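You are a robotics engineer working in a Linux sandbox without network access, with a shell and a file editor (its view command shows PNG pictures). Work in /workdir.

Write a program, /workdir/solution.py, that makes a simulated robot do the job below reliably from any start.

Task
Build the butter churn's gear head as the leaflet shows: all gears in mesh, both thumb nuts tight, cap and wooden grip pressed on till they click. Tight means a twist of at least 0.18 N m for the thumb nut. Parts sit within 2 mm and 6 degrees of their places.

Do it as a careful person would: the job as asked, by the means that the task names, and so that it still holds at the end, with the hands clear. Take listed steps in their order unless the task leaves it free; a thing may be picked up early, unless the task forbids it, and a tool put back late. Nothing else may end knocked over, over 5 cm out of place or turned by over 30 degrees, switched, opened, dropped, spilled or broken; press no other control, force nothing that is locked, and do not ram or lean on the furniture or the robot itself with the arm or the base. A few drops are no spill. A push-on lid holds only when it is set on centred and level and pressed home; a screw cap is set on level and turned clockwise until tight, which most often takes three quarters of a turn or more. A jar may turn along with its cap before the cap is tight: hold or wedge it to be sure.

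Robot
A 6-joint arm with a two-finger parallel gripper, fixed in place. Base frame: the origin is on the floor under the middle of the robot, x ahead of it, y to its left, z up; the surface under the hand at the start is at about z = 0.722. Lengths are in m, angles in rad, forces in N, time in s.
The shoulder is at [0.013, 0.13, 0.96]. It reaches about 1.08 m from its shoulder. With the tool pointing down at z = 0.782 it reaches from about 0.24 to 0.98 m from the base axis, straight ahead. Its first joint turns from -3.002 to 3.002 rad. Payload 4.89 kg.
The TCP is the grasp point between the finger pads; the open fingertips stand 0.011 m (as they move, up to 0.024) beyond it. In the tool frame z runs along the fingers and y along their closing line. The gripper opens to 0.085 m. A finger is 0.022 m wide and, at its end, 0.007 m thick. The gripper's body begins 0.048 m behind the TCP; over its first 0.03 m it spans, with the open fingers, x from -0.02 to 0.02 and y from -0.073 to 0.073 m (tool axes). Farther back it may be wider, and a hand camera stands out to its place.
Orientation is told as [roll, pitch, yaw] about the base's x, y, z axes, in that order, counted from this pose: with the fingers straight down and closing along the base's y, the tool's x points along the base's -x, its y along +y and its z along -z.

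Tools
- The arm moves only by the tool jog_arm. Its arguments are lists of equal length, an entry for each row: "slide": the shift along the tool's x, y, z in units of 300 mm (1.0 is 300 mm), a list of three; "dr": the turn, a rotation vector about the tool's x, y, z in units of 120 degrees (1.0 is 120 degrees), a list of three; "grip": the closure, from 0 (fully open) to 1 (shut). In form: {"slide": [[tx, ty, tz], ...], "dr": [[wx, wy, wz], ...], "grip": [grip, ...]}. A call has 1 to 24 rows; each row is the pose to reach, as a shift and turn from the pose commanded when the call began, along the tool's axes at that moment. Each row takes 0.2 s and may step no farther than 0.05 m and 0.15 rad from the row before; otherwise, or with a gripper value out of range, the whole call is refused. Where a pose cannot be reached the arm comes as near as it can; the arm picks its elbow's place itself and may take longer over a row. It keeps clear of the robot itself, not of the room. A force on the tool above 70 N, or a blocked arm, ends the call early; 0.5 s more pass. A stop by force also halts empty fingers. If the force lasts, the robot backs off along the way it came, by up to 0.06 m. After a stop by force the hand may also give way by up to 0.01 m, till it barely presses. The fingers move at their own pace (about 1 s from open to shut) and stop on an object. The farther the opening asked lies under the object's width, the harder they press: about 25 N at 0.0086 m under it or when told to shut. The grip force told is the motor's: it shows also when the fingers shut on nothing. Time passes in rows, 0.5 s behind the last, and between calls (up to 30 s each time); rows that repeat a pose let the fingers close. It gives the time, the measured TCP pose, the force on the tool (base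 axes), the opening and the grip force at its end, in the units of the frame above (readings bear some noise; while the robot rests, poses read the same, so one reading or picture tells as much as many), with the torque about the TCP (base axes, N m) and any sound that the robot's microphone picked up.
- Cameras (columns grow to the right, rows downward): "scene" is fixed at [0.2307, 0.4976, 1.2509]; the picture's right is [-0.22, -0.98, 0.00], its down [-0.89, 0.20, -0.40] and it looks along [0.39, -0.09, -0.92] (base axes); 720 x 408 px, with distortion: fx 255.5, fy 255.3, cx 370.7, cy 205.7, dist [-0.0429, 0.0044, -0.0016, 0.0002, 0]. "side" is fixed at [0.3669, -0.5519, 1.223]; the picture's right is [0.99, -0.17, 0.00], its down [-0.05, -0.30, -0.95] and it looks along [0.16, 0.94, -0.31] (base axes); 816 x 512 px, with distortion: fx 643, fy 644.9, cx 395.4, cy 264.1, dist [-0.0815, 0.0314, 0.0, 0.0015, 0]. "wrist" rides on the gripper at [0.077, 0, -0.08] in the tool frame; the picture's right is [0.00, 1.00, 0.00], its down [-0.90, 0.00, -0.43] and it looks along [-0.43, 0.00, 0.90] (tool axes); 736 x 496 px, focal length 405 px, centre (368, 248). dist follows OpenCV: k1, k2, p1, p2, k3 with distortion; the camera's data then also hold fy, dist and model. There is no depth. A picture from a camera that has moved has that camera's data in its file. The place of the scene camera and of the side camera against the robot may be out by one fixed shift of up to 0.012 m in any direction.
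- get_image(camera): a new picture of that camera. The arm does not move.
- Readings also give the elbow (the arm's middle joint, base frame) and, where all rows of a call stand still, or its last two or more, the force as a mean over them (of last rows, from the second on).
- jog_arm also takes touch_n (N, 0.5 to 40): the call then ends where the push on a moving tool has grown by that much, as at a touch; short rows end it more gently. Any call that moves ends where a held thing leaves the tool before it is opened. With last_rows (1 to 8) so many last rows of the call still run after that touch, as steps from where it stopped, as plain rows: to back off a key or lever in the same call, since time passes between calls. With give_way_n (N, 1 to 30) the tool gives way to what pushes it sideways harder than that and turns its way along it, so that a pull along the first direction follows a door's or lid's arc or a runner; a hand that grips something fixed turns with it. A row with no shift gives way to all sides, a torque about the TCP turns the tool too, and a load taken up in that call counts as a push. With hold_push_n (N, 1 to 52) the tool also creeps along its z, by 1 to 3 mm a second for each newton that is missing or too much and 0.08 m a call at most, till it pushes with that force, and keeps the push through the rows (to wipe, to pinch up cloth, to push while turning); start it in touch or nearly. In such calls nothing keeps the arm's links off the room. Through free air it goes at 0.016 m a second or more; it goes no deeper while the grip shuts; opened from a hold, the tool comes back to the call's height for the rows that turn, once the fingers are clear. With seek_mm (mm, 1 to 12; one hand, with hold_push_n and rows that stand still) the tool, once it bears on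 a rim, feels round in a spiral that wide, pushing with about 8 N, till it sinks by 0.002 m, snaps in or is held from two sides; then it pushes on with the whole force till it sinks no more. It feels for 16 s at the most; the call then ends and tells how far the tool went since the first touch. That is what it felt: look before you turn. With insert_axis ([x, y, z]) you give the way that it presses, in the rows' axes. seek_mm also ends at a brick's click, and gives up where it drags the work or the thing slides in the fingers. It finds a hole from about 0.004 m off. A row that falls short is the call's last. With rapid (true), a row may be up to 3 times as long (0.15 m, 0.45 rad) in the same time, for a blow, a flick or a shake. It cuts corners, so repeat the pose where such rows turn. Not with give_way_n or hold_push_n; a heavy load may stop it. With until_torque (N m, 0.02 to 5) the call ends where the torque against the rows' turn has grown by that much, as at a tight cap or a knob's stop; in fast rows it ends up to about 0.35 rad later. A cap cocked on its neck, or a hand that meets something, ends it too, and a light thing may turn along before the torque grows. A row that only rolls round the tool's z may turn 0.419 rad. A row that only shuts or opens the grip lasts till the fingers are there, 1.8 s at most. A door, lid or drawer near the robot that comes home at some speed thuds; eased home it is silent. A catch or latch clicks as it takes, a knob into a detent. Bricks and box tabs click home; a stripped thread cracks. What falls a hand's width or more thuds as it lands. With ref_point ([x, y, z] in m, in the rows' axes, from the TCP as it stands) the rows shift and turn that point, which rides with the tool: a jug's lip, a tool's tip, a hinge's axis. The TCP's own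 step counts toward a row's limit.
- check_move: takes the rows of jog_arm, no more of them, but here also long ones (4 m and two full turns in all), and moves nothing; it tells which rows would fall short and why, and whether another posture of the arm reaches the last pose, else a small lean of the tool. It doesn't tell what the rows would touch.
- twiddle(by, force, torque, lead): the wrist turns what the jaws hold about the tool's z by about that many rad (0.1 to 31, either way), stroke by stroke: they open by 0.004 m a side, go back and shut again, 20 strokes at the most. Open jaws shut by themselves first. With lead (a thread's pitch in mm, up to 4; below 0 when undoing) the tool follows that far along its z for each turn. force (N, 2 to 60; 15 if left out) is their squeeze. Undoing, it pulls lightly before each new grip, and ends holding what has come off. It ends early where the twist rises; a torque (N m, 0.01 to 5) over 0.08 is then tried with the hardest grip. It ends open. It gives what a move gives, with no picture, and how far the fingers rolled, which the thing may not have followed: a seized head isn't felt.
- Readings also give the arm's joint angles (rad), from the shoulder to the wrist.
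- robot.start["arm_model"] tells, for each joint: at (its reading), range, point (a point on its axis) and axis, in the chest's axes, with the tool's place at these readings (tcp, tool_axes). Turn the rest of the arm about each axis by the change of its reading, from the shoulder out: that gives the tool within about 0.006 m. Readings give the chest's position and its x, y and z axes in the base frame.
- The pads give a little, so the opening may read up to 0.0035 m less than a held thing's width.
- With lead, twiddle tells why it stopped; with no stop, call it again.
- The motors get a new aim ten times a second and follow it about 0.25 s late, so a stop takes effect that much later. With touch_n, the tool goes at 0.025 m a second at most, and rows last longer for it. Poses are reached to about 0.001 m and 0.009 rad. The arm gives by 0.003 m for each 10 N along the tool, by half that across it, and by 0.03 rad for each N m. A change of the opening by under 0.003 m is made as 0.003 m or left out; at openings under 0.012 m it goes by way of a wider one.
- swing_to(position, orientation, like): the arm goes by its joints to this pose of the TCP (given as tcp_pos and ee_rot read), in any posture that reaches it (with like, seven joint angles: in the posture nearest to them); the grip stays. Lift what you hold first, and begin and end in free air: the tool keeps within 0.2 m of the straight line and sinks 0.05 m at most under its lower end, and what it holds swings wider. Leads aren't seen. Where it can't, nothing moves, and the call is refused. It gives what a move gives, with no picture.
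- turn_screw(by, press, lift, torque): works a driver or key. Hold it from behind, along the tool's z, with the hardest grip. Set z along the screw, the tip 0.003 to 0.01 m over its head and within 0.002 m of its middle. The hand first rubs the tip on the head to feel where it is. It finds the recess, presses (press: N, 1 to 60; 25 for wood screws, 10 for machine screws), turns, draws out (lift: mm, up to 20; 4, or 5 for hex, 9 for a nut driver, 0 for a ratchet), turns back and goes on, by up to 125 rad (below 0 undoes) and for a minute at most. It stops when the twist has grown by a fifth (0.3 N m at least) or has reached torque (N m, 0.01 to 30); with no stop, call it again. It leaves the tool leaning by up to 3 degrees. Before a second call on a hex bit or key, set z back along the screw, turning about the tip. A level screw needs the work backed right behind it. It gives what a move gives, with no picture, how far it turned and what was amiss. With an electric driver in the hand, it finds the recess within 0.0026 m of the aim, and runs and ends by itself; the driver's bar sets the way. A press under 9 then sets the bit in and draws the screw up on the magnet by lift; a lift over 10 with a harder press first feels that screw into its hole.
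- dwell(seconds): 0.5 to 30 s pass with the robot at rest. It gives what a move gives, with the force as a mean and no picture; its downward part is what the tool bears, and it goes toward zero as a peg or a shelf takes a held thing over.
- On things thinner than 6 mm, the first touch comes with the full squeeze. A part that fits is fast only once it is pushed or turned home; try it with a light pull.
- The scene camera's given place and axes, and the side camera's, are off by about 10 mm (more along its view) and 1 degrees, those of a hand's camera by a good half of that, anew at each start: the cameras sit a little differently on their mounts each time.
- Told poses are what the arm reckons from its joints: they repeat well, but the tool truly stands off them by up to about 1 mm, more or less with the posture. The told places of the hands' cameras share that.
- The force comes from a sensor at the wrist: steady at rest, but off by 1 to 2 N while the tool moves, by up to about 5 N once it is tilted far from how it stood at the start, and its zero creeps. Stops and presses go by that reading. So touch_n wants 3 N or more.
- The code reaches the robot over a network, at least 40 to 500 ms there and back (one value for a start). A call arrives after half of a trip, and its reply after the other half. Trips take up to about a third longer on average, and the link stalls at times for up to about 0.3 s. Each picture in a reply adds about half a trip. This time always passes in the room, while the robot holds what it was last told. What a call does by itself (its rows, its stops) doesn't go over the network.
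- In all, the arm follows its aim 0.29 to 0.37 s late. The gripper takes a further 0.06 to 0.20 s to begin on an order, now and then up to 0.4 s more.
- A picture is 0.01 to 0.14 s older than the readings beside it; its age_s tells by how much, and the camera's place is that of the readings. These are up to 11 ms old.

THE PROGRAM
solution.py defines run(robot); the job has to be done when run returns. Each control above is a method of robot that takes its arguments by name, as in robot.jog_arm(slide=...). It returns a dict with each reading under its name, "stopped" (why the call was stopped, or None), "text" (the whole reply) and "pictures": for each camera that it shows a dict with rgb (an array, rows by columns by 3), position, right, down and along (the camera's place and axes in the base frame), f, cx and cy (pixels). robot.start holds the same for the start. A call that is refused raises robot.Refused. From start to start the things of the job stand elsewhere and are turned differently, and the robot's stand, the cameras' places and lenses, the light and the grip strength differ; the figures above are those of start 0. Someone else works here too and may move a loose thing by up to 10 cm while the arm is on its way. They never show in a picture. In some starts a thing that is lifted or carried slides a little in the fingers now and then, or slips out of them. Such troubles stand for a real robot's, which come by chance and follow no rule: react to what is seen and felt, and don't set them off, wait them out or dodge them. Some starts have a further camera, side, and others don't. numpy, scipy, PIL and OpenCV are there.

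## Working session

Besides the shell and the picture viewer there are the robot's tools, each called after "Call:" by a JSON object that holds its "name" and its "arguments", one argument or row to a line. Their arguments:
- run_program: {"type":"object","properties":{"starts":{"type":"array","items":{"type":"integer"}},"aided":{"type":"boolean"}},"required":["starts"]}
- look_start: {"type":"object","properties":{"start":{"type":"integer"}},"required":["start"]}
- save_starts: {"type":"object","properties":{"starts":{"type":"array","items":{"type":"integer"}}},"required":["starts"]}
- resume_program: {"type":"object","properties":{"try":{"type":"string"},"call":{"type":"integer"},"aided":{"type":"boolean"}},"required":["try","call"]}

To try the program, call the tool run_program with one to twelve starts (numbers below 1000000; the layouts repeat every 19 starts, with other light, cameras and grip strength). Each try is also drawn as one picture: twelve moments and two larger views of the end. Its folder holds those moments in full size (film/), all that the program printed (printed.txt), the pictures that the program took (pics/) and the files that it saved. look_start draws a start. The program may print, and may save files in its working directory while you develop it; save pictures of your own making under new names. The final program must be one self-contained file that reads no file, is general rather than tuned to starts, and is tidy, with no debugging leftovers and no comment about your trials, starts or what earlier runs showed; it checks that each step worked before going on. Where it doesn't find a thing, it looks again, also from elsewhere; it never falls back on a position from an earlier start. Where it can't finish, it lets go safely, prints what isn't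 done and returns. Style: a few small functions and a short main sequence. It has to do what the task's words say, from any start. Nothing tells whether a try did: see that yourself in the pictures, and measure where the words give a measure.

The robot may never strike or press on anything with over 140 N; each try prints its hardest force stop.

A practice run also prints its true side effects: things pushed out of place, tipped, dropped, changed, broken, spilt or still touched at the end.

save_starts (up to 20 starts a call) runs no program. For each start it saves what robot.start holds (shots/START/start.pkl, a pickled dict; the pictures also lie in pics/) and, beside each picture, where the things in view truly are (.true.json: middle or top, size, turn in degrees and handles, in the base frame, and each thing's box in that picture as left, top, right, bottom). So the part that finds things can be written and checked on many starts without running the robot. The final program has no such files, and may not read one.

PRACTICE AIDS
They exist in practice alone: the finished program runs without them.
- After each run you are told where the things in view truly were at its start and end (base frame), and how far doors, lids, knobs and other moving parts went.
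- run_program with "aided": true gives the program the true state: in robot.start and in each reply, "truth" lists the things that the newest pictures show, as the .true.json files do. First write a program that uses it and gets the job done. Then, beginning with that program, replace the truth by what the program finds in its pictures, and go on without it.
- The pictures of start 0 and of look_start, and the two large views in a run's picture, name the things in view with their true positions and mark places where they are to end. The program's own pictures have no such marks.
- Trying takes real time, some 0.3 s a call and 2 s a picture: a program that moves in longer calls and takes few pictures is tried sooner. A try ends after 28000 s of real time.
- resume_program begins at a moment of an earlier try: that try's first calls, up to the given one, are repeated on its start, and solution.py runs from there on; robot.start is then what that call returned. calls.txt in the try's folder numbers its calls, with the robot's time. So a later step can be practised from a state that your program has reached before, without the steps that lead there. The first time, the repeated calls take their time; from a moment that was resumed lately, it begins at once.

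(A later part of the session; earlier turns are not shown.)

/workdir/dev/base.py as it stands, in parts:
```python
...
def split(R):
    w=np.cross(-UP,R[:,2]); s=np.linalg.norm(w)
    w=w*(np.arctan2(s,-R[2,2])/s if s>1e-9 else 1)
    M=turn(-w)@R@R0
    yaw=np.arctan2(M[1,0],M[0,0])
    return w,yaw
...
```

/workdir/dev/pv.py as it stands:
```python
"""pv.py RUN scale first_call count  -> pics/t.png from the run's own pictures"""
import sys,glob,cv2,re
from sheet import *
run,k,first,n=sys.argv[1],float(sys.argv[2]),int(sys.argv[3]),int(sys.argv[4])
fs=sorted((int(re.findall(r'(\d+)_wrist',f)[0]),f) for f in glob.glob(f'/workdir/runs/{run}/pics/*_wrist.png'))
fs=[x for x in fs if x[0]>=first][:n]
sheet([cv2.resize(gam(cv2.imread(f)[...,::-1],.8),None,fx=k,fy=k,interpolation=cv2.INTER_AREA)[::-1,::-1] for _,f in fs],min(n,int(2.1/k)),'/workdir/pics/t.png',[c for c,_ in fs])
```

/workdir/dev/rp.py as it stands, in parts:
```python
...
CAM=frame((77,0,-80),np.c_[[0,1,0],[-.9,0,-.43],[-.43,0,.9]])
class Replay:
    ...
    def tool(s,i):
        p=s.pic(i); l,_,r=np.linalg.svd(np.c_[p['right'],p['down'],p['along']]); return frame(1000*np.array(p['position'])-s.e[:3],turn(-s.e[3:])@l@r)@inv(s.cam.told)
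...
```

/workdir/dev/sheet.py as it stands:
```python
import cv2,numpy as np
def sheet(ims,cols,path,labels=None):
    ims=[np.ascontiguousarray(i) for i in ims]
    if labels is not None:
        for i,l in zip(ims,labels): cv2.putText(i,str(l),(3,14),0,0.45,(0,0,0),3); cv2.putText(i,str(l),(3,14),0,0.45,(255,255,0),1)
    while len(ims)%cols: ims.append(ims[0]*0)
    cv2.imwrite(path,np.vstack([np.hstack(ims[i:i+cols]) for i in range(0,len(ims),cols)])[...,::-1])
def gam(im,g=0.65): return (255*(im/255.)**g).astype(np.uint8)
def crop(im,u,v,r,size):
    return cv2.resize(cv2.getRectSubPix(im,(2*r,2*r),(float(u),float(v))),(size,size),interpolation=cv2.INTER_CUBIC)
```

Call:
{"name": "run_program", "arguments": {
  "starts": [1019,1025,1026,1027,1028,1029],
  "aided": false
}}

```text
start 1019: the program ran to its end; ended at 1716 s after 601 calls; force stops 0; side effects: none; picture: runs/049_start1019/film.png
truly, at the start (base frame, m): gear case middle [0.609, 0.445, 0.779], turned 55.0 degrees; wide bush middle [0.78, 0.51, 0.737], turned -33.0 degrees; pinion middle [0.847, 0.296, 0.739], turned -30.0 degrees; collar middle [0.661, 0.305, 0.738], turned 133.0 degrees; pinion middle [0.953, 0.059, 0.739], turned 153.0 degrees; collar middle [1.001, 0.318, 0.738], turned 19.0 degrees; double gear middle [0.577, 0.757, 0.746], turned -143.0 degrees; drive gear middle [0.435, 0.677, 0.76], turned 22.0 degrees; pillar middle [0.702, 0.337, 0.747], turned 148.0 degrees; pillar middle [0.878, 0.045, 0.731], turned 133.0 degrees; bridge middle [0.946, 0.294, 0.746], turned -46.0 degrees; crank middle [0.467, 0.814, 0.749], turned 148.0 degrees; thumb nut middle [0.937, 0.207, 0.738], turned -172.0 degrees; thumb nut middle [1.04, 0.161, 0.738],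 turned -52.0 degrees; axle cap middle [0.729, 0.605, 0.739], turned -53.0 degrees; wooden grip middle [0.689, 0.656, 0.744], turned 125.0 degrees
truly, at the end (base frame, m): gear case middle [0.608, 0.445, 0.779], turned 54.0 degrees; wide bush middle [0.577, 0.402, 0.755], turned -11.0 degrees; pinion middle [0.631, 0.478, 0.759], turned 30.0 degrees; collar middle [0.631, 0.478, 0.775], turned 163.0 degrees; pinion middle [0.65, 0.502, 0.76], turned -123.0 degrees; collar middle [0.649, 0.502, 0.775], turned 45.0 degrees; double gear middle [0.607, 0.443, 0.766], turned -133.0 degrees; drive gear middle [0.577, 0.402, 0.789], turned 55.0 degrees; pillar middle [0.547, 0.36, 0.764], turned -163.0 degrees; pillar middle [0.669, 0.53, 0.768], turned -144.0 degrees; bridge middle [0.608, 0.445, 0.785], turned 54.0 degrees; crank middle [0.599, 0.434, 0.821], turned 55.0 degrees; thumb nut middle [0.546, 0.359, 0.793], turned -102.0 degrees; thumb nut middle [0.669, 0.53, 0.797], turned -12.0 degrees; axle cap middle [0.576, 0.401, 0.827], turned -27.0 degrees; wooden grip middle [0.624, 0.471, 0.838], turned -113.0 degrees
The gear head is built.

start 1025: the program ran to its end; ended at 1727 s after 602 calls; force stops 0; side effects: none; picture: runs/049_start1025/film.png
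truly, at the start (base frame, m): gear case middle [0.61, 0.435, 0.781], turned -44.0 degrees; wide bush middle [0.442, 0.468, 0.737], turned 31.0 degrees; pinion middle [0.641, 0.522, 0.739], turned 43.0 degrees; collar middle [0.906, 0.105, 0.738], turned -60.0 degrees; pinion middle [0.727, 0.466, 0.739], turned -128.0 degrees; collar middle [0.564, 0.266, 0.738], turned -168.0 degrees; double gear middle [0.47, 0.356, 0.746], turned -20.0 degrees; drive gear middle [0.248, 0.6, 0.76], turned -179.0 degrees; pillar middle [0.586, 0.563, 0.747], turned 165.0 degrees; pillar middle [0.808, 0.03, 0.747], turned -125.0 degrees; bridge middle [0.847, 0.263, 0.746], turned -44.0 degrees; crank middle [0.422, 0.717, 0.749], turned 163.0 degrees; thumb nut middle [0.869, 0.084, 0.738], turned -27.0 degrees; thumb nut middle [0.637, 0.169, 0.735], turned 129.0 degrees; axle cap middle [0.535, 0.389, 0.739], turned -46.0 degrees; wooden grip middle [0.548, 0.648, 0.744], turned -8.0 degrees
truly, at the end (base frame, m): gear case middle [0.61, 0.434, 0.781], turned -43.0 degrees; wide bush middle [0.571, 0.471, 0.758], turned -58.0 degrees; pinion middle [0.64, 0.407, 0.76], turned -16.0 degrees; collar middle [0.661, 0.386, 0.776], turned -105.0 degrees; pinion middle [0.661, 0.385, 0.76], turned -176.0 degrees; collar middle [0.639, 0.407, 0.776], turned 133.0 degrees; double gear middle [0.608, 0.436, 0.767], turned -80.0 degrees; drive gear middle [0.571, 0.471, 0.792], turned 47.0 degrees; pillar middle [0.534, 0.507, 0.768], turned 96.0 degrees; pillar middle [0.686, 0.362, 0.768], turned -152.0 degrees; bridge middle [0.61, 0.434, 0.787], turned -43.0 degrees; crank middle [0.6, 0.443, 0.823], turned -43.0 degrees; thumb nut middle [0.686, 0.362, 0.797], turned -91.0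 degrees; thumb nut middle [0.534, 0.507, 0.797], turned 32.0 degrees; axle cap middle [0.572, 0.471, 0.83], turned -119.0 degrees; wooden grip middle [0.633, 0.412, 0.839], turned -139.0 degrees
The gear head is built.

start 1026: the program ran to its end; ended at 1588 s after 573 calls; force stops 0; side effects: none; picture: runs/049_start1026/film.png
truly, at the start (base frame, m): gear case middle [0.602, 0.403, 0.778], turned -149.0 degrees; wide bush middle [0.522, 0.665, 0.737], turned -14.0 degrees; pinion middle [0.916, 0.188, 0.739], turned 101.0 degrees; collar middle [0.843, 0.176, 0.738], turned 72.0 degrees; pinion middle [0.51, 0.518, 0.739], turned 61.0 degrees; collar middle [0.846, 0.301, 0.738], turned -123.0 degrees; double gear middle [0.657, 0.653, 0.746], turned -110.0 degrees; drive gear middle [0.286, 0.735, 0.76], turned 111.0 degrees; pillar middle [0.765, 0.341, 0.747], turned 164.0 degrees; pillar middle [0.781, 0.594, 0.747], turned -135.0 degrees; bridge middle [0.865, 0.385, 0.746], turned -45.0 degrees; crank middle [0.358, 0.84, 0.749], turned 95.0 degrees; thumb nut middle [0.706, 0.32, 0.738], turned 148.0 degrees; thumb nut middle [0.743, 0.545, 0.738], turned -119.0 degrees; axle cap middle [0.451, 0.503, 0.735], turned -63.0 degrees; wooden grip middle [0.556, 0.78, 0.744], turned 85.0 degrees
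truly, at the end (base frame, m): gear case middle [0.602, 0.403, 0.778], turned -150.0 degrees; wide bush middle [0.649, 0.431, 0.757], turned -31.0 degrees; pinion middle [0.542, 0.367, 0.756], turned 136.0 degrees; collar middle [0.542, 0.367, 0.772], turned 102.0 degrees; pinion middle [0.568, 0.383, 0.757], turned 65.0 degrees; collar middle [0.568, 0.383, 0.773], turned -92.0 degrees; double gear middle [0.605, 0.404, 0.765], turned -114.0 degrees; drive gear middle [0.648, 0.43, 0.791], turned 120.0 degrees; pillar middle [0.693, 0.457, 0.768], turned 175.0 degrees; pillar middle [0.512, 0.351, 0.763], turned -136.0 degrees; bridge middle [0.602, 0.403, 0.784], turned -150.0 degrees; crank middle [0.613, 0.408, 0.821], turned -150.0 degrees; thumb nut middle [0.693, 0.456, 0.797], turned 147.0 degrees; thumb nut middle [0.512, 0.35, 0.792], turned -131.0 degrees; axle cap middle [0.647, 0.429, 0.829], turned -82.0 degrees; wooden grip middle [0.574, 0.385, 0.836], turned 1.0 degrees
The gear head is built.

start 1027: the program ran to its end; ended at 1582 s after 584 calls; force stops 0; side effects: none; picture: runs/049_start1027/film.png
truly, at the start (base frame, m): gear case middle [0.564, 0.353, 0.779], turned -144.0 degrees; wide bush middle [0.666, 0.263, 0.737], turned 137.0 degrees; pinion middle [0.931, 0.048, 0.739], turned 43.0 degrees; collar middle [0.735, 0.093, 0.738], turned -96.0 degrees; pinion middle [0.788, 0.054, 0.739], turned 14.0 degrees; collar middle [0.631, 0.176, 0.729], turned 171.0 degrees; double gear middle [0.356, 0.6, 0.746], turned 46.0 degrees; drive gear middle [0.511, 0.689, 0.76], turned -36.0 degrees; pillar middle [0.942, 0.3, 0.747], turned -46.0 degrees; pillar middle [0.651, 0.216, 0.747], turned -123.0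 degrees; bridge middle [0.901, 0.208, 0.746], turned -45.0 degrees; crank middle [0.598, 0.556, 0.749], turned -127.0 degrees; thumb nut middle [0.59, 0.224, 0.732], turned 61.0 degrees; thumb nut middle [0.999, 0.098, 0.738], turned -41.0 degrees; axle cap middle [0.356, 0.701, 0.739], turned 177.0 degrees; wooden grip middle [0.49, 0.58, 0.744], turned -31.0 degrees
truly, at the end (base frame, m): gear case middle [0.564, 0.353, 0.779], turned -144.0 degrees; wide bush middle [0.607, 0.385, 0.757], turned 155.0 degrees; pinion middle [0.506, 0.312, 0.757], turned 106.0 degrees; collar middle [0.506, 0.312, 0.773], turned -48.0 degrees; pinion middle [0.531, 0.329, 0.758], turned 34.0 degrees; collar middle [0.531, 0.33, 0.773], turned 149.0 degrees; double gear middle [0.566, 0.355, 0.766], turned 32.0 degrees; drive gear middle [0.607, 0.384, 0.791], turned -54.0 degrees; pillar middle [0.479, 0.292, 0.764], turned -26.0 degrees; pillar middle [0.649, 0.414, 0.768], turned -106.0 degrees; bridge middle [0.564, 0.353, 0.785], turned -144.0 degrees; crank middle [0.573, 0.36, 0.821], turned -144.0 degrees; thumb nut middle [0.649, 0.414, 0.797], turned 39.0 degrees; thumb nut middle [0.478, 0.291, 0.793], turned -16.0 degrees; axle cap middle [0.606, 0.383, 0.829], turned 152.0 degrees; wooden grip middle [0.537, 0.334, 0.837], turned 47.0 degrees
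The gear head is built.

start 1028: the program ran to its end; ended at 1810 s after 638 calls; force stops 0; side effects: none; picture: runs/049_start1028/film.png
truly, at the start (base frame, m): gear case middle [0.589, 0.422, 0.781], turned 142.0 degrees; wide bush middle [0.378, 0.639, 0.737], turned 165.0 degrees; pinion middle [0.567, 0.176, 0.735], turned 156.0 degrees; collar middle [0.77, 0.16, 0.738], turned -132.0 degrees; pinion middle [0.78, 0.02, 0.739], turned 98.0 degrees; collar middle [0.853, 0.09, 0.738], turned -93.0 degrees; double gear middle [0.34, 0.49, 0.746], turned -63.0 degrees; drive gear middle [0.37, 0.746, 0.76], turned -133.0 degrees; pillar middle [0.59, 0.287, 0.747], turned 168.0 degrees; pillar middle [0.685, 0.198, 0.747], turned -163.0 degrees; bridge middle [0.81, 0.235, 0.746], turned -45.0 degrees; crank middle [0.244, 0.586, 0.749], turned 42.0 degrees; thumb nut middle [0.827, 0.314, 0.738], turned 129.0 degrees; thumb nut middle [0.873, 0.284, 0.738], turned 39.0 degrees; axle cap middle [0.708, 0.444, 0.739], turned -81.0 degrees; wooden grip middle [0.359, 0.386, 0.741], turned -92.0 degrees
truly, at the end (base frame, m): gear case middle [0.589, 0.422, 0.781], turned 142.0 degrees; wide bush middle [0.631, 0.389, 0.758], turned 54.0 degrees; pinion middle [0.557, 0.446, 0.76], turned 97.0 degrees; collar middle [0.557, 0.447, 0.776], turned -115.0 degrees; pinion middle [0.533, 0.466, 0.76], turned 75.0 degrees; collar middle [0.533, 0.466, 0.776], turned -124.0 degrees; double gear middle [0.591, 0.42, 0.767], turned -133.0 degrees; drive gear middle [0.63, 0.389, 0.792], turned 141.0 degrees; pillar middle [0.671, 0.356, 0.768], turned 111.0 degrees; pillar middle [0.506, 0.487, 0.768], turned 159.0 degrees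; bridge middle [0.589, 0.422, 0.787], turned 142.0 degrees; crank middle [0.599, 0.414, 0.823], turned 141.0 degrees; thumb nut middle [0.671, 0.356, 0.797], turned 56.0 degrees; thumb nut middle [0.506, 0.487, 0.797], turned -29.0 degrees; axle cap middle [0.63, 0.389, 0.83], turned -135.0 degrees; wooden grip middle [0.564, 0.442, 0.839], turned -133.0 degrees
Trying again: the fingers missed the wide bush.
The gear head is built.

start 1029: the program ran to its end; ended at 1553 s after 571 calls; force stops 0; side effects: none; picture: runs/049_start1029/film.png
truly, at the start (base frame, m): gear case middle [0.632, 0.42, 0.781], turned -45.0 degrees; wide bush middle [0.536, 0.395, 0.737], turned 53.0 degrees; pinion middle [0.647, 0.165, 0.736], turned 88.0 degrees; collar middle [0.58, 0.227, 0.729], turned 57.0 degrees; pinion middle [0.772, 0.047, 0.738], turned -149.0 degrees; collar middle [0.714, 0.095, 0.729], turned 51.0 degrees; double gear middle [0.292, 0.588, 0.746], turned 34.0 degrees; drive gear middle [0.445, 0.453, 0.76], turned 32.0 degrees; pillar middle [0.803, 0.218, 0.747], turned -71.0 degrees; pillar middle [0.802, 0.115, 0.747], turned -92.0 degrees; bridge middle [0.865, 0.243, 0.746], turned -45.0 degrees; crank middle [0.225, 0.632, 0.749], turned -134.0 degrees; thumb nut middle [0.902, 0.277, 0.738], turned -126.0 degrees; thumb nut middle [0.858, 0.333, 0.738], turned 1.0 degrees; axle cap middle [0.409, 0.674, 0.739], turned 180.0 degrees; wooden grip middle [0.333, 0.482, 0.74], turned -167.0 degrees
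truly, at the end (base frame, m): gear case middle [0.632, 0.42, 0.781], turned -45.0 degrees; wide bush middle [0.594, 0.458, 0.758], turned -20.0 degrees; pinion middle [0.66, 0.391, 0.76], turned 44.0 degrees; collar middle [0.661, 0.392, 0.776], turned -34.0 degrees; pinion middle [0.682, 0.37, 0.76], turned -179.0 degrees; collar middle [0.682, 0.371, 0.776], turned -40.0 degrees; double gear middle [0.63, 0.422, 0.767], turned -72.0 degrees; drive gear middle [0.594, 0.457, 0.792], turned -45.0 degrees; pillar middle [0.558, 0.494, 0.768], turned -117.0 degrees; pillar middle [0.706, 0.346, 0.768], turned -137.0 degrees; bridge middle [0.632, 0.42, 0.787], turned -45.0 degrees; crank middle [0.623, 0.429, 0.823], turned -44.0 degrees; thumb nut middle [0.706, 0.346, 0.797], turned 160.0 degrees; thumb nut middle [0.558, 0.494, 0.797], turned -76.0 degrees; axle cap middle [0.594, 0.457, 0.83], turned 90.0 degrees; wooden grip middle [0.655, 0.398, 0.839], turned -155.0 degrees
The gear head is built.
```

```bash
cd /workdir; md5sum solution.py; free -m | head -2
```

```text
a9e0ea1ead20d990f002a23acddee28c  solution.py
               total        used        free      shared  buff/cache   available
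Mem:            3984         300        3752          13         110        3684
```

View /workdir/runs/049_start1019/film.png

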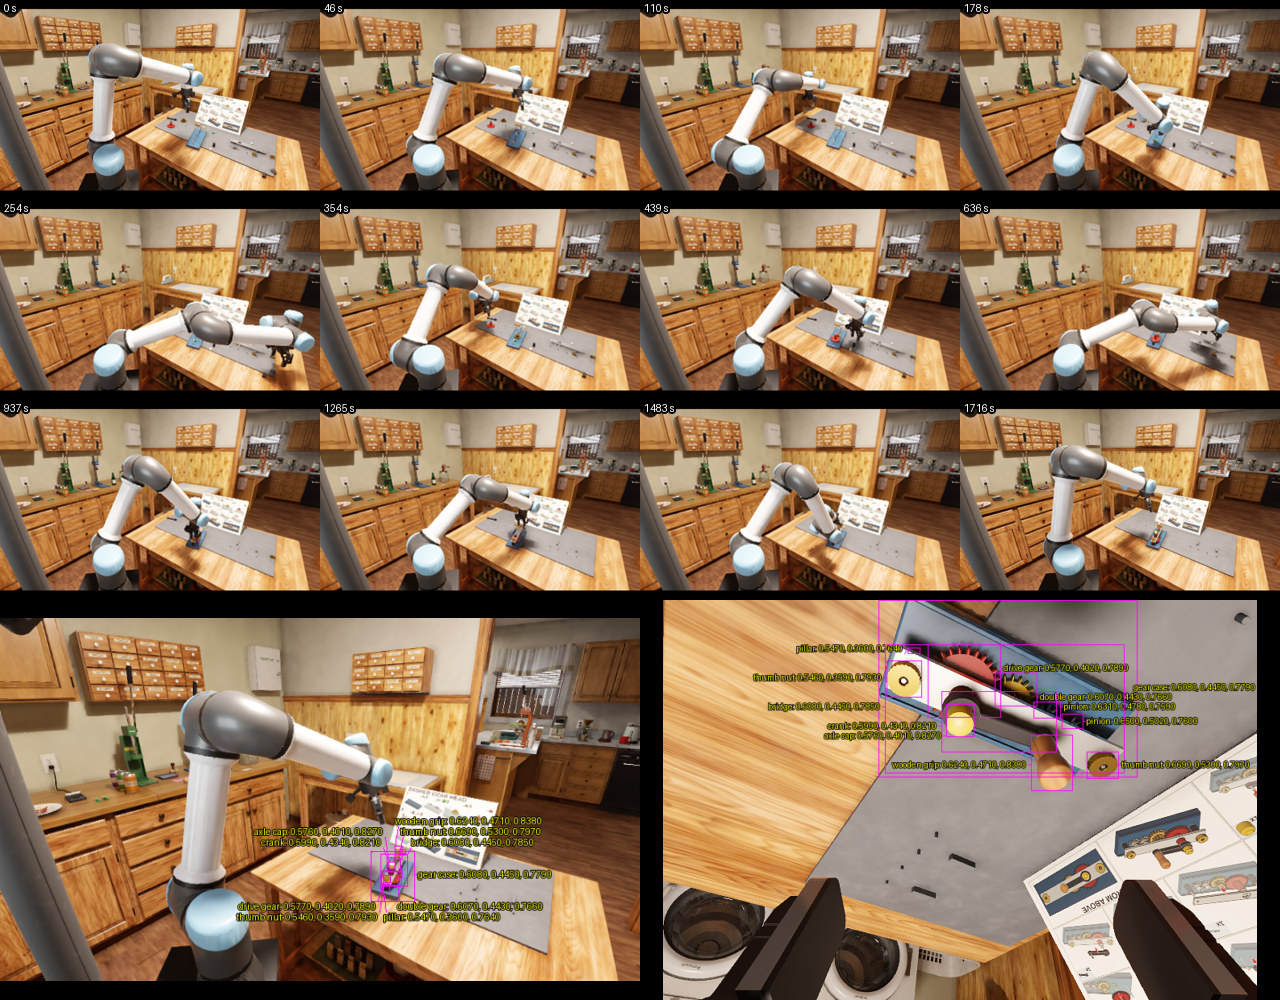

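Call:
{"name": "run_program", "arguments": {
  "starts": [1030,1031,1032,1033,1034,1035],
  "aided": false
}}

```text
start 1030: the program ran to its end; ended at 1751 s after 625 calls; force stops 0; side effects: none; picture: runs/050_start1030/film.png
truly, at the start (base frame, m): gear case middle [0.64, 0.48, 0.781], turned -52.0 degrees; wide bush middle [0.507, 0.662, 0.737], turned -124.0 degrees; pinion middle [0.711, 0.177, 0.739], turned 132.0 degrees; collar middle [0.947, 0.129, 0.738], turned 84.0 degrees; pinion middle [0.9, 0.35, 0.739], turned 22.0 degrees; collar middle [0.964, 0.323, 0.738], turned 47.0 degrees; double gear middle [0.341, 0.57, 0.746], turned -68.0 degrees; drive gear middle [0.307, 0.7, 0.76], turned 180.0 degrees; pillar middle [0.748, 0.317, 0.747], turned -61.0 degrees; pillar middle [0.989, 0.241, 0.747], turned -67.0 degrees; bridge middle [0.892, 0.27, 0.746], turned -46.0 degrees; crank middle [0.467, 0.781, 0.749], turned -166.0 degrees; thumb nut middle [0.564, 0.395, 0.738], turned 148.0 degrees; thumb nut middle [0.872, 0.126, 0.738], turned 82.0 degrees; axle cap middle [0.44, 0.575, 0.739], turned 109.0 degrees; wooden grip middle [0.614, 0.69, 0.744], turned 6.0 degrees
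truly, at the end (base frame, m): gear case middle [0.641, 0.479, 0.781], turned -52.0 degrees; wide bush middle [0.608, 0.521, 0.758], turned 85.0 degrees; pinion middle [0.684, 0.423, 0.76], turned 81.0 degrees; collar middle [0.684, 0.423, 0.776], turned 30.0 degrees; pinion middle [0.665, 0.447, 0.76], turned -44.0 degrees; collar middle [0.665, 0.447, 0.776], turned -18.0 degrees; double gear middle [0.639, 0.481, 0.767], turned -167.0 degrees; drive gear middle [0.608, 0.521, 0.792], turned 37.0 degrees; pillar middle [0.577, 0.562, 0.768], turned -125.0 degrees; pillar middle [0.705, 0.396, 0.768], turned -125.0 degrees; bridge middle [0.641, 0.479, 0.787], turned -52.0 degrees; crank middle [0.633, 0.489, 0.823], turned -53.0 degrees; thumb nut middle [0.576, 0.562, 0.797], turned 52.0 degrees; thumb nut middle [0.705, 0.396, 0.797], turned 13.0 degrees; axle cap middle [0.608, 0.521, 0.83], turned 12.0 degrees; wooden grip middle [0.66, 0.454, 0.839], turned 123.0 degrees
Trying again: the arm stopped on its way (stopped in row 20: the held thing left the tool; the commanded pose is now the measured one).
The gear head is built.

start 1031: the program ran to its end; ended at 1612 s after 605 calls; force stops 0; side effects: none; picture: runs/050_start1031/film.png
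truly, at the start (base frame, m): gear case middle [0.564, 0.397, 0.781], turned -134.0 degrees; wide bush middle [0.585, 0.579, 0.737], turned -96.0 degrees; pinion middle [0.554, 0.259, 0.739], turned -148.0 degrees; collar middle [0.786, 0.334, 0.738], turned -67.0 degrees; pinion middle [0.858, 0.061, 0.739], turned 40.0 degrees; collar middle [0.578, 0.152, 0.73], turned -46.0 degrees; double gear middle [0.367, 0.466, 0.746], turned 63.0 degrees; drive gear middle [0.185, 0.652, 0.76], turned 46.0 degrees; pillar middle [0.885, 0.25, 0.747], turned 133.0 degrees; pillar middle [0.733, 0.023, 0.747], turned -88.0 degrees; bridge middle [0.795, 0.243, 0.746], turned -45.0 degrees; crank middle [0.282, 0.746, 0.749], turned 136.0 degrees; thumb nut middle [0.643, 0.233, 0.738], turned -17.0 degrees; thumb nut middle [0.635, 0.105, 0.73], turned 30.0 degrees; axle cap middle [0.352, 0.561, 0.739], turned -60.0 degrees; wooden grip middle [0.214, 0.565, 0.744], turned -152.0 degrees
truly, at the end (base frame, m): gear case middle [0.564, 0.398, 0.781], turned -134.0 degrees; wide bush middle [0.602, 0.436, 0.758], turned -104.0 degrees; pinion middle [0.536, 0.369, 0.76], turned -127.0 degrees; collar middle [0.536, 0.369, 0.776], turned -43.0 degrees; pinion middle [0.514, 0.347, 0.76], turned 107.0 degrees; collar middle [0.515, 0.347, 0.776], turned -41.0 degrees; double gear middle [0.566, 0.4, 0.767], turned 70.0 degrees; drive gear middle [0.601, 0.436, 0.792], turned 46.0 degrees; pillar middle [0.637, 0.473, 0.768], turned 160.0 degrees; pillar middle [0.491, 0.323, 0.768], turned -27.0 degrees; bridge middle [0.564, 0.397, 0.787], turned -134.0 degrees; crank middle [0.573, 0.407, 0.823], turned -134.0 degrees; thumb nut middle [0.638, 0.473, 0.797], turned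 -3.0 degrees; thumb nut middle [0.491, 0.323, 0.797], turned 72.0 degrees; axle cap middle [0.601, 0.436, 0.83], turned -59.0 degrees; wooden grip middle [0.542, 0.375, 0.84], turned 56.0 degrees
Trying again: the fingers missed the collar.
The gear head is built.

start 1032: the program ran to its end; ended at 1790 s after 654 calls; force stops 0; side effects: none; picture: runs/050_start1032/film.png
truly, at the start (base frame, m): gear case middle [0.559, 0.432, 0.781], turned -153.0 degrees; wide bush middle [0.479, 0.269, 0.732], turned 143.0 degrees; pinion middle [0.696, 0.191, 0.739], turned -21.0 degrees; collar middle [0.738, 0.068, 0.738], turned 52.0 degrees; pinion middle [0.835, 0.108, 0.739], turned -32.0 degrees; collar middle [0.621, 0.118, 0.729], turned -114.0 degrees; double gear middle [0.439, 0.669, 0.746], turned -51.0 degrees; drive gear middle [0.205, 0.676, 0.76], turned 33.0 degrees; pillar middle [0.37, 0.485, 0.747], turned -149.0 degrees; pillar middle [0.812, 0.312, 0.747], turned 69.0 degrees; bridge middle [0.771, 0.275, 0.746], turned -45.0 degrees; crank middle [0.254, 0.761, 0.749], turned -25.0 degrees; thumb nut middle [0.761, 0.413, 0.738], turned -17.0 degrees; thumb nut middle [0.572, 0.194, 0.738], turned 122.0 degrees; axle cap middle [0.572, 0.613, 0.739], turned 125.0 degrees; wooden grip middle [0.351, 0.73, 0.744], turned -166.0 degrees
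truly, at the end (base frame, m): gear case middle [0.56, 0.432, 0.781], turned -153.0 degrees; wide bush middle [0.607, 0.456, 0.758], turned 106.0 degrees; pinion middle [0.524, 0.414, 0.76], turned -15.0 degrees; collar middle [0.497, 0.401, 0.776], turned 86.0 degrees; pinion middle [0.496, 0.401, 0.76], turned 16.0 degrees; collar middle [0.524, 0.414, 0.776], turned -141.0 degrees; double gear middle [0.562, 0.434, 0.767], turned -70.0 degrees; drive gear middle [0.607, 0.456, 0.792], turned 27.0 degrees; pillar middle [0.654, 0.479, 0.768], turned -167.0 degrees; pillar middle [0.466, 0.385, 0.768], turned 81.0 degrees; bridge middle [0.559, 0.432, 0.787], turned -154.0 degrees; crank middle [0.571, 0.437, 0.823], turned -153.0 degrees; thumb nut middle [0.654, 0.479, 0.797], turned -26.0 degrees; thumb nut middle [0.466, 0.385, 0.797], turned 135.0 degrees; axle cap middle [0.607, 0.456, 0.83], turned 106.0 degrees; wooden grip middle [0.532, 0.417, 0.839], turned -180.0 degrees
Trying again: the fingers missed the wide bush.
Trying again: there is no clear way.
Trying again: there is no clear way.
The gear head is built.

start 1033: the program ran to its end; ended at 1734 s after 649 calls; force stops 0; side effects: none; picture: runs/050_start1033/film.png
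truly, at the start (base frame, m): gear case middle [0.508, 0.414, 0.779], turned -158.0 degrees; wide bush middle [0.476, 0.673, 0.737], turned 56.0 degrees; pinion middle [0.95, 0.258, 0.739], turned -14.0 degrees; collar middle [0.879, 0.16, 0.738], turned -131.0 degrees; pinion middle [0.752, 0.489, 0.739], turned -154.0 degrees; collar middle [0.811, 0.209, 0.738], turned 149.0 degrees; double gear middle [0.366, 0.493, 0.746], turned 21.0 degrees; drive gear middle [0.432, 0.739, 0.76], turned -112.0 degrees; pillar middle [0.622, 0.349, 0.747], turned -35.0 degrees; pillar middle [0.646, 0.559, 0.747], turned 2.0 degrees; bridge middle [0.86, 0.262, 0.746], turned -44.0 degrees; crank middle [0.27, 0.717, 0.749], turned -125.0 degrees; thumb nut middle [0.854, 0.03, 0.738], turned -8.0 degrees; thumb nut middle [0.596, 0.291, 0.738], turned 94.0 degrees; axle cap middle [0.721, 0.43, 0.739], turned -69.0 degrees; wooden grip middle [0.224, 0.588, 0.741], turned -92.0 degrees
truly, at the end (base frame, m): gear case middle [0.508, 0.414, 0.779], turned -158.0 degrees; wide bush middle [0.558, 0.434, 0.757], turned 30.0 degrees; pinion middle [0.443, 0.388, 0.757], turned 8.0 degrees; collar middle [0.442, 0.388, 0.773], turned -109.0 degrees; pinion middle [0.471, 0.4, 0.758], turned -153.0 degrees; collar middle [0.471, 0.399, 0.774], turned -158.0 degrees; double gear middle [0.511, 0.416, 0.766], turned -7.0 degrees; drive gear middle [0.557, 0.434, 0.791], turned -158.0 degrees; pillar middle [0.606, 0.454, 0.768], turned -27.0 degrees; pillar middle [0.411, 0.375, 0.764], turned -12.0 degrees; bridge middle [0.508, 0.414, 0.785], turned -158.0 degrees; crank middle [0.519, 0.418, 0.822], turned -158.0 degrees; thumb nut middle [0.41, 0.375, 0.793], turned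 -2.0 degrees; thumb nut middle [0.605, 0.453, 0.797], turned 73.0 degrees; axle cap middle [0.557, 0.433, 0.829], turned -78.0 degrees; wooden grip middle [0.478, 0.402, 0.837], turned 10.0 degrees
Trying again: the arm stopped on its way (stopped in row 6: the held thing left the tool; the commanded pose is now the measured one).
The gear head is built.

start 1034: the program ran to its end; ended at 1665 s after 606 calls; force stops 0; side effects: none; picture: runs/050_start1034/film.png
truly, at the start (base frame, m): gear case middle [0.502, 0.467, 0.781], turned -122.0 degrees; wide bush middle [0.675, 0.356, 0.737], turned -36.0 degrees; pinion middle [0.831, 0.097, 0.739], turned -149.0 degrees; collar middle [0.642, 0.198, 0.738], turned 24.0 degrees; pinion middle [0.753, 0.475, 0.739], turned 63.0 degrees; collar middle [0.651, 0.381, 0.738], turned -156.0 degrees; double gear middle [0.346, 0.607, 0.746], turned -10.0 degrees; drive gear middle [0.444, 0.75, 0.76], turned 62.0 degrees; pillar middle [0.795, 0.427, 0.747], turned -118.0 degrees; pillar middle [0.674, 0.539, 0.747], turned -44.0 degrees; bridge middle [0.83, 0.279, 0.746], turned -45.0 degrees; crank middle [0.238, 0.737, 0.749], turned 36.0 degrees; thumb nut middle [0.605, 0.269, 0.738], turned -154.0 degrees; thumb nut middle [0.579, 0.231, 0.73], turned 127.0 degrees; axle cap middle [0.232, 0.576, 0.73], turned 131.0 degrees; wooden grip middle [0.655, 0.462, 0.744], turned 158.0 degrees
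truly, at the end (base frame, m): gear case middle [0.502, 0.467, 0.781], turned -122.0 degrees; wide bush middle [0.53, 0.512, 0.758], turned 22.0 degrees; pinion middle [0.464, 0.407, 0.76], turned -75.0 degrees; collar middle [0.464, 0.407, 0.776], turned 81.0 degrees; pinion middle [0.481, 0.433, 0.76], turned 90.0 degrees; collar middle [0.481, 0.433, 0.776], turned -114.0 degrees; double gear middle [0.504, 0.469, 0.767], turned 0.0 degrees; drive gear middle [0.53, 0.512, 0.792], turned 58.0 degrees; pillar middle [0.447, 0.378, 0.768], turned -77.0 degrees; pillar middle [0.558, 0.556, 0.768], turned -14.0 degrees; bridge middle [0.502, 0.467, 0.787], turned -122.0 degrees; crank middle [0.509, 0.478, 0.823], turned -122.0 degrees; thumb nut middle [0.558, 0.556, 0.797], turned -127.0 degrees; thumb nut middle [0.446, 0.378, 0.797], turned 119.0 degrees; axle cap middle [0.53, 0.512, 0.83], turned 144.0 degrees; wooden grip middle [0.485, 0.44, 0.839], turned 15.0 degrees
Trying again: the arm stopped on its way (stopped in row 6: the held thing left the tool; the commanded pose is now the measured one).
The gear head is built.

start 1035: the program ran to its end; ended at 1799 s after 663 calls; force stops 0; side effects: none; picture: runs/050_start1035/film.png
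truly, at the start (base frame, m): gear case middle [0.605, 0.439, 0.781], turned -45.0 degrees; wide bush middle [0.579, 0.658, 0.737], turned -166.0 degrees; pinion middle [0.715, 0.48, 0.739], turned -102.0 degrees; collar middle [0.798, 0.439, 0.738], turned -118.0 degrees; pinion middle [0.866, 0.339, 0.739], turned -53.0 degrees; collar middle [0.89, 0.288, 0.738], turned 37.0 degrees; double gear middle [0.45, 0.352, 0.744], turned 3.0 degrees; drive gear middle [0.239, 0.559, 0.757], turned 163.0 degrees; pillar middle [0.777, 0.129, 0.747], turned 58.0 degrees; pillar middle [0.641, 0.548, 0.747], turned 141.0 degrees; bridge middle [0.838, 0.26, 0.746], turned -45.0 degrees; crank middle [0.364, 0.758, 0.749], turned -172.0 degrees; thumb nut middle [0.712, 0.132, 0.738], turned 68.0 degrees; thumb nut middle [0.595, 0.296, 0.738], turned 43.0 degrees; axle cap middle [0.551, 0.382, 0.739], turned -167.0 degrees; wooden grip middle [0.415, 0.421, 0.744], turned -131.0 degrees
truly, at the end (base frame, m): gear case middle [0.606, 0.439, 0.781], turned -45.0 degrees; wide bush middle [0.568, 0.476, 0.758], turned 101.0 degrees; pinion middle [0.634, 0.41, 0.76], turned 169.0 degrees; collar middle [0.634, 0.41, 0.776], turned 170.0 degrees; pinion middle [0.655, 0.388, 0.76], turned -101.0 degrees; collar middle [0.655, 0.388, 0.776], turned -19.0 degrees; double gear middle [0.604, 0.44, 0.767], turned -52.0 degrees; drive gear middle [0.568, 0.476, 0.792], turned 45.0 degrees; pillar middle [0.532, 0.514, 0.768], turned 14.0 degrees; pillar middle [0.68, 0.364, 0.768], turned 80.0 degrees; bridge middle [0.606, 0.438, 0.787], turned -46.0 degrees; crank middle [0.597, 0.448, 0.823], turned -45.0 degrees; thumb nut middle [0.679, 0.364, 0.797], turned 11.0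 degrees; thumb nut middle [0.532, 0.513, 0.797], turned -26.0 degrees; axle cap middle [0.568, 0.476, 0.83], turned 118.0 degrees; wooden grip middle [0.628, 0.416, 0.839], turned -138.0 degrees
The gear head is built.
```

```bash
cd /workdir; md5sum solution.py runs/049_start1025/solution.py runs/050_start1035/solution.py
cat > /tmp/m.py <<'EOF'
import numpy as np
# case(x y z yaw) | bush pinion collar pinion collar double drive pillar pillar bridge crank nut nut cap grip | bridge yaw, crank yaw
D={1019:"608 445 779 54|577 402 755,631 478 759,631 478 775,650 502 760,649 502 775,607 443 766,577 402 789,547 360 764,669 530 768,608 445 785,599 434 821,546 359 793,669 530 797,576 401 827,624 471 838|54 55",
1025:"610 434 781 -43|571 471 758,640 407 760,661 386 776,661 385 760,639 407 776,608 436 767,571 471 792,534 507 768,686 362 768,610 434 787,600 443 823,686 362 797,534 507 797,572 471 830,633 412 839|-43 -43",
1026:"602 403 778 -150|649 431 757,542 367 756,542 367 772,568 383 757,568 383 773,605 404 765,648 430 791,693 457 768,512 351 763,602 403 784,613 408 821,693 456 797,512 350 792,647 429 829,574 385 836|-150 -150",
1027:"564 353 779 -144|607 385 757,506 312 757,506 312 773,531 329 758,531 330 773,566 355 766,607 384 791,479 292 764,649 414 768,564 353 785,573 360 821,649 414 797,478 291 793,606 383 829,537 334 837|-144 -144",
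1028:"589 422 781 142|631 389 758,557 446 760,557 447 776,533 466 760,533 466 776,591 420 767,630 389 792,671 356 768,506 487 768,589 422 787,599 414 823,671 356 797,506 487 797,630 389 830,564 442 839|142 141",
1029:"632 420 781 -45|594 458 758,660 391 760,661 392 776,682 370 760,682 371 776,630 422 767,594 457 792,558 494 768,706 346 768,632 420 787,623 429 823,706 346 797,558 494 797,594 457 830,655 398 839|-45 -44",
1030:"641 479 781 -52|608 521 758,684 423 760,684 423 776,665 447 760,665 447 776,639 481 767,608 521 792,577 562 768,705 396 768,641 479 787,633 489 823,576 562 797,705 396 797,608 521 830,660 454 839|-52 -53",
1031:"564 398 781 -134|602 436 758,536 369 760,536 369 776,514 347 760,515 347 776,566 400 767,601 436 792,637 473 768,491 323 768,564 397 787,573 407 823,638 473 797,491 323 797,601 436 830,542 375 840|-134 -134",
1032:"560 432 781 -153|607 456 758,524 414 760,497 401 776,496 401 760,524 414 776,562 434 767,607 456 792,654 479 768,466 385 768,559 432 787,571 437 823,654 479 797,466 385 797,607 456 830,532 417 839|-154 -153",
1033:"508 414 779 -158|558 434 757,443 388 757,442 388 773,471 400 758,471 399 774,511 416 766,557 434 791,606 454 768,411 375 764,508 414 785,519 418 822,410 375 793,605 453 797,557 433 829,478 402 837|-158 -158",
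1034:"502 467 781 -122|530 512 758,464 407 760,464 407 776,481 433 760,481 433 776,504 469 767,530 512 792,447 378 768,558 556 768,502 467 787,509 478 823,558 556 797,446 378 797,530 512 830,485 440 839|-122 -122",
1035:"606 439 781 -45|568 476 758,634 410 760,634 410 776,655 388 760,655 388 776,604 440 767,568 476 792,532 514 768,680 364 768,606 438 787,597 448 823,679 364 797,532 513 797,568 476 830,628 416 839|-46 -45"}
names="bush pinion collar pinion collar double drive pillar pillar bridge crank nut nut cap grip".split()
P=dict(bush=([-52.9],5.5),pinion=([40.3,70.6],8.5),collar=([40.3,70.6],24),double=([-2.5],15.5),drive=([-52.9],39.5),pillar=([-104.9,104.9],16),bridge=([0],35),nut=([-104.9,104.9],45),cap=([-52.9],78.3),crank=([-14.05],73.5),grip=([29.1],93.7))
for s,t in D.items():
    c,p,y=t.split('|'); c=np.array(c.split(),float); p=np.array([q.split() for q in p.split(',')],float); y=np.array(y.split(),float)
    a=np.radians(c[3]); R=np.array([[np.cos(a),-np.sin(a),0],[np.sin(a),np.cos(a),0],[0,0,1]]); L=(p-c[:3])@R
    k=(L[7,2]-L[8,2])/(L[7,0]-L[8,0]); L=np.c_[L[:,0]+k*L[:,2],L[:,1],L[:,2]-k*L[:,0]]
    E=np.array([l-(min(P[n][0],key=lambda x:abs(x-l[0])),0,P[n][1]+21-49.6) for n,l in zip(names,L)]); d=np.linalg.norm(E,axis=1); rest=[i for i,n in enumerate(names) if n not in('crank','grip')]
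    print(s,'worst of 13: %.1f mm'%d[rest].max(),'| crank',E[10].round(1),'grip',E[14].round(1),'sag %.1f deg'%np.degrees(-E[14,2]/82),'| yaw off',y-c[3])
EOF
python3 /tmp/m.py; grep -nE "open\(|pickle|truth|imwrite|DEBUG|start [0-9]|run [0-9]|trial[s ]*show" solution.py; grep -n "print(" solution.py; sed -n 1,30p solution.py; ./py dev/pv.py 050_start1032 0.42 60 35
```

```text
a9e0ea1ead20d990f002a23acddee28c  solution.py
a9e0ea1ead20d990f002a23acddee28c  runs/049_start1025/solution.py
a9e0ea1ead20d990f002a23acddee28c  runs/050_start1035/solution.py
1019 worst of 13: 1.1 mm | crank [ 0.7  0.8 -2.6] grip [ 2.5  2.3 -6.7] sag 4.7 deg | yaw off [0. 1.]
1025 worst of 13: 1.7 mm | crank [ 0.6 -0.2 -2.9] grip [ 2.7 -0.4 -7.1] sag 5.0 deg | yaw off [0. 0.]
1026 worst of 13: 1.7 mm | crank [ 1.   1.2 -2.2] grip [ 2.8  1.6 -6.3] sag 4.4 deg | yaw off [0. 0.]
1027 worst of 13: 1.4 mm | crank [ 1.9 -0.4 -3.1] grip [ 2.8 -0.5 -6.5] sag 4.5 deg | yaw off [0. 0.]
1028 worst of 13: 1.6 mm | crank [ 1.2  0.1 -2.9] grip [ 2.9 -0.4 -7.1] sag 5.0 deg | yaw off [ 0. -1.]
1029 worst of 13: 1.1 mm | crank [ 1.3  0.  -2.9] grip [ 2.7  0.7 -7.1] sag 5.0 deg | yaw off [0. 1.]
1030 worst of 13: 1.2 mm | crank [ 1.2 -0.1 -2.9] grip [ 2.3 -0.4 -7.1] sag 5.0 deg | yaw off [ 0. -1.]
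1031 worst of 13: 1.3 mm | crank [ 1.3  0.2 -2.9] grip [ 2.7  0.2 -6.1] sag 4.3 deg | yaw off [0. 0.]
1032 worst of 13: 1.8 mm | crank [ 2.   0.5 -2.9] grip [ 2.7  0.7 -7.1] sag 5.0 deg | yaw off [-1.  0.]
1033 worst of 13: 1.2 mm | crank [ 1.5  0.4 -2.1] grip [ 2.1 -0.1 -6.5] sag 4.5 deg | yaw off [0. 0.]
1034 worst of 13: 1.1 mm | crank [ 1.   0.1 -2.9] grip [ 2.8 -0.1 -7.1] sag 5.0 deg | yaw off [0. 0.]
1035 worst of 13: 1.7 mm | crank [ 1.3  0.  -2.9] grip [ 2.7 -0.7 -7.1] sag 5.0 deg | yaw off [-1.  0.]
1675:            print(f"Trying again: {trouble}.")
1698:        print("The gear head is built.")
1700:        print(f"Stopped: {trouble}. Not done: {', '.join(step.kind.name for step in dict(steps))}.")
"""Assembles the butter churn's gear head with the hand camera and the wrist's force sensor.

Lengths are in mm and angles in rad. A pose is a 4 x 4 matrix. A part's origin is the middle of
its underside, with z along its bore; the case's x runs along its pins, towards the pinions.
"""
import re
from collections import Counter
from contextlib import suppress
from dataclasses import dataclass
from functools import cache, cached_property
from itertools import cycle, product

import cv2
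import numpy as np
from scipy.linalg import block_diag
from scipy.optimize import least_squares
from scipy.spatial.distance import cdist
from scipy.spatial.transform import Rotation

X, Y, Z = np.eye(3)
TABLE = 722.0
BORE = 4.12                                         # the radius of a bore at its chamfer
WIDE_OPEN, EMPTY = 85.3, 5                          # openings of the gripper
FULL_STRETCH = 811
GIVE = 0.2                                          # mm that the hand gives for each N across it
TIGHT = 0.25                                        # N m
LEVEL = np.array([1, 1, 1e-3, 1e-5, 1e-5, 0.004])   # doubt in the pose of a thing that stands level
DOWN = np.diag([-1.0, 1.0, -1.0])
```

View /workdir/pics/t.png

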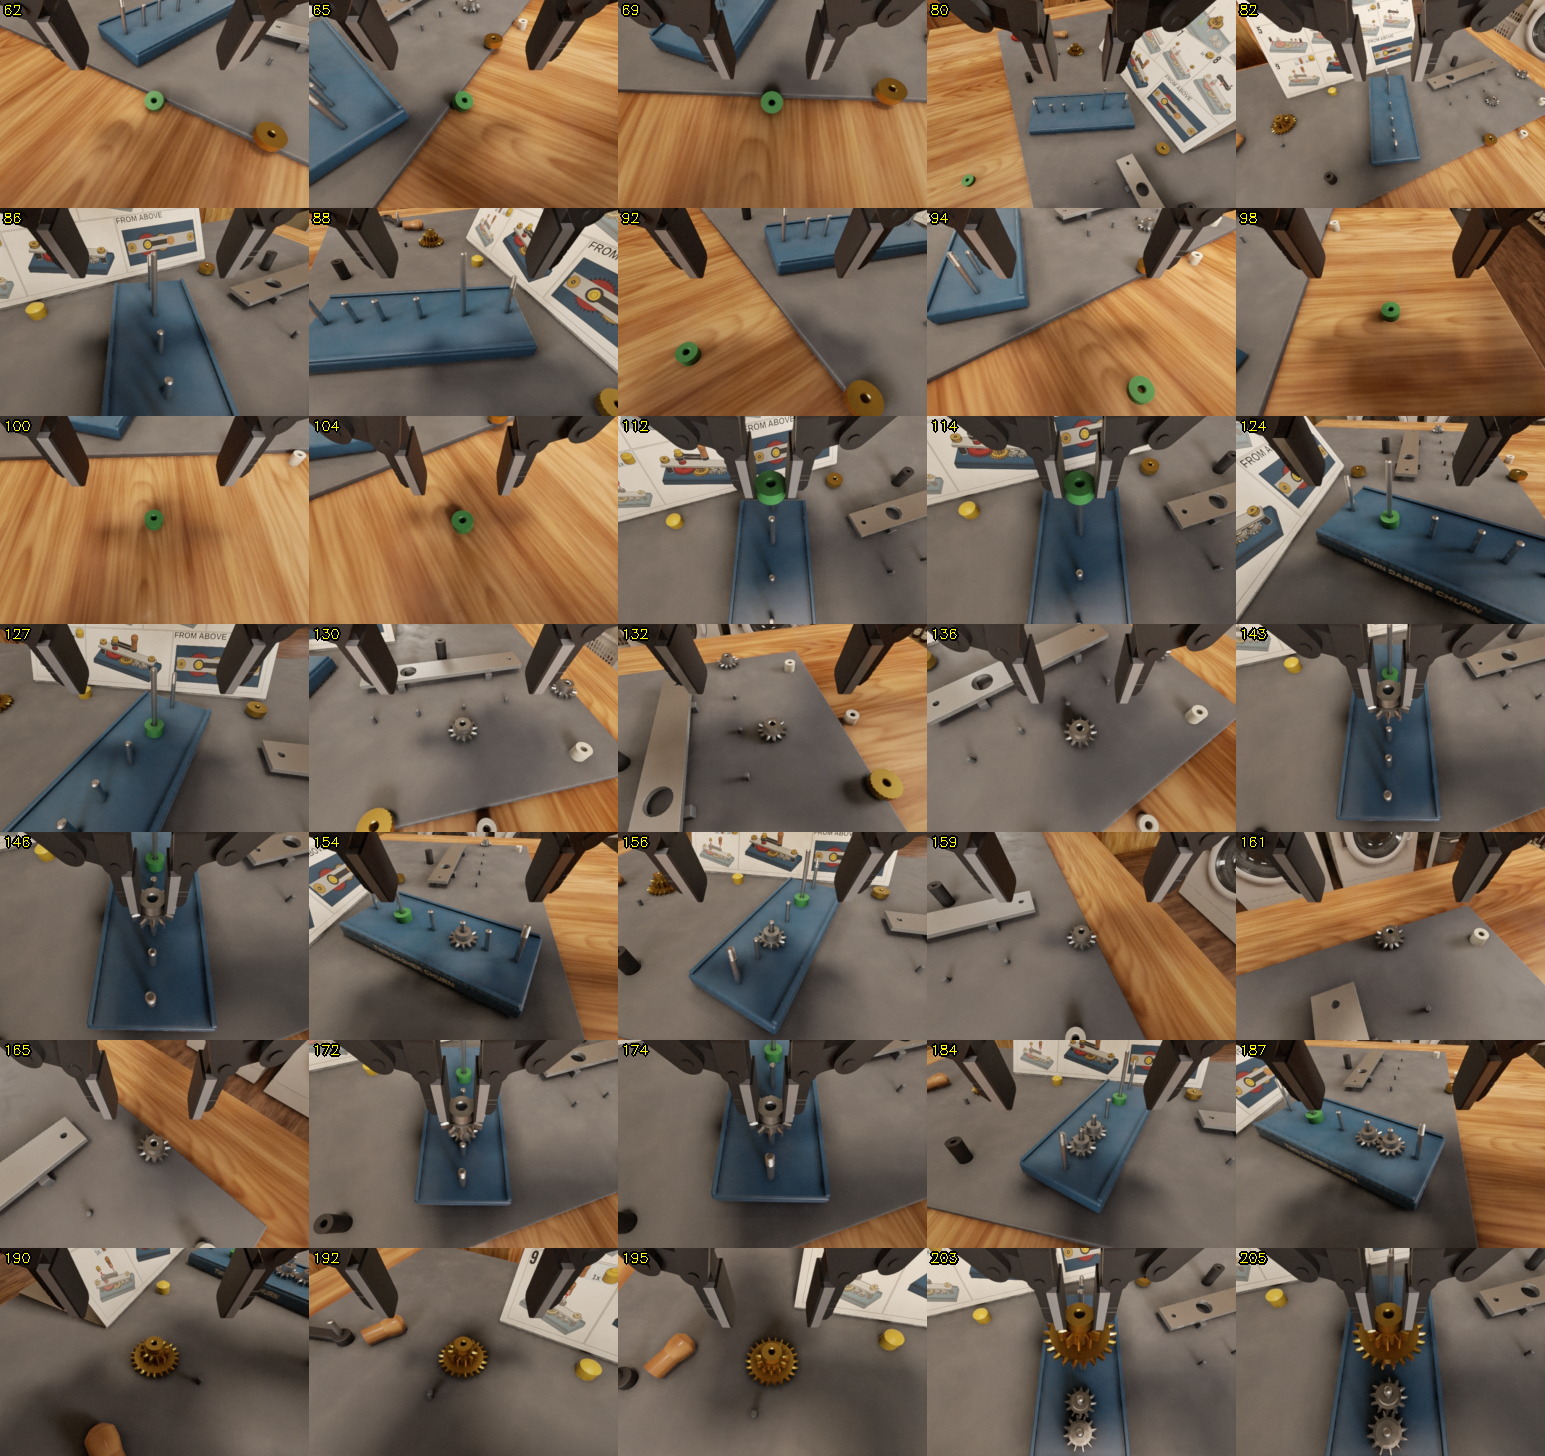

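```bash
cd /workdir; cat > dev/p11.py <<'EOF'
from rp import *
for run in ('050_start1032','050_start1030','050_start1033','050_start1034'):
    R=Replay(run,told=CAM.copy()); z=[R.tool(i)[2,3] for i in R.ids]
    print(run,[(i,round(h)) for i,h in zip(R.ids,z) if h>985 and i>62])
EOF
./py dev/p11.py; ./py dev/pv.py 050_start1032 0.34 300 54
```

```text
050_start1032 [(80, 1039), (82, 1039), (574, 1042), (577, 1042), (587, 1041), (589, 1041)]
050_start1030 [(81, 1039), (84, 1039)]
050_start1033 [(524, 1038), (526, 1038)]
050_start1034 [(132, 1041), (134, 1040)]
```

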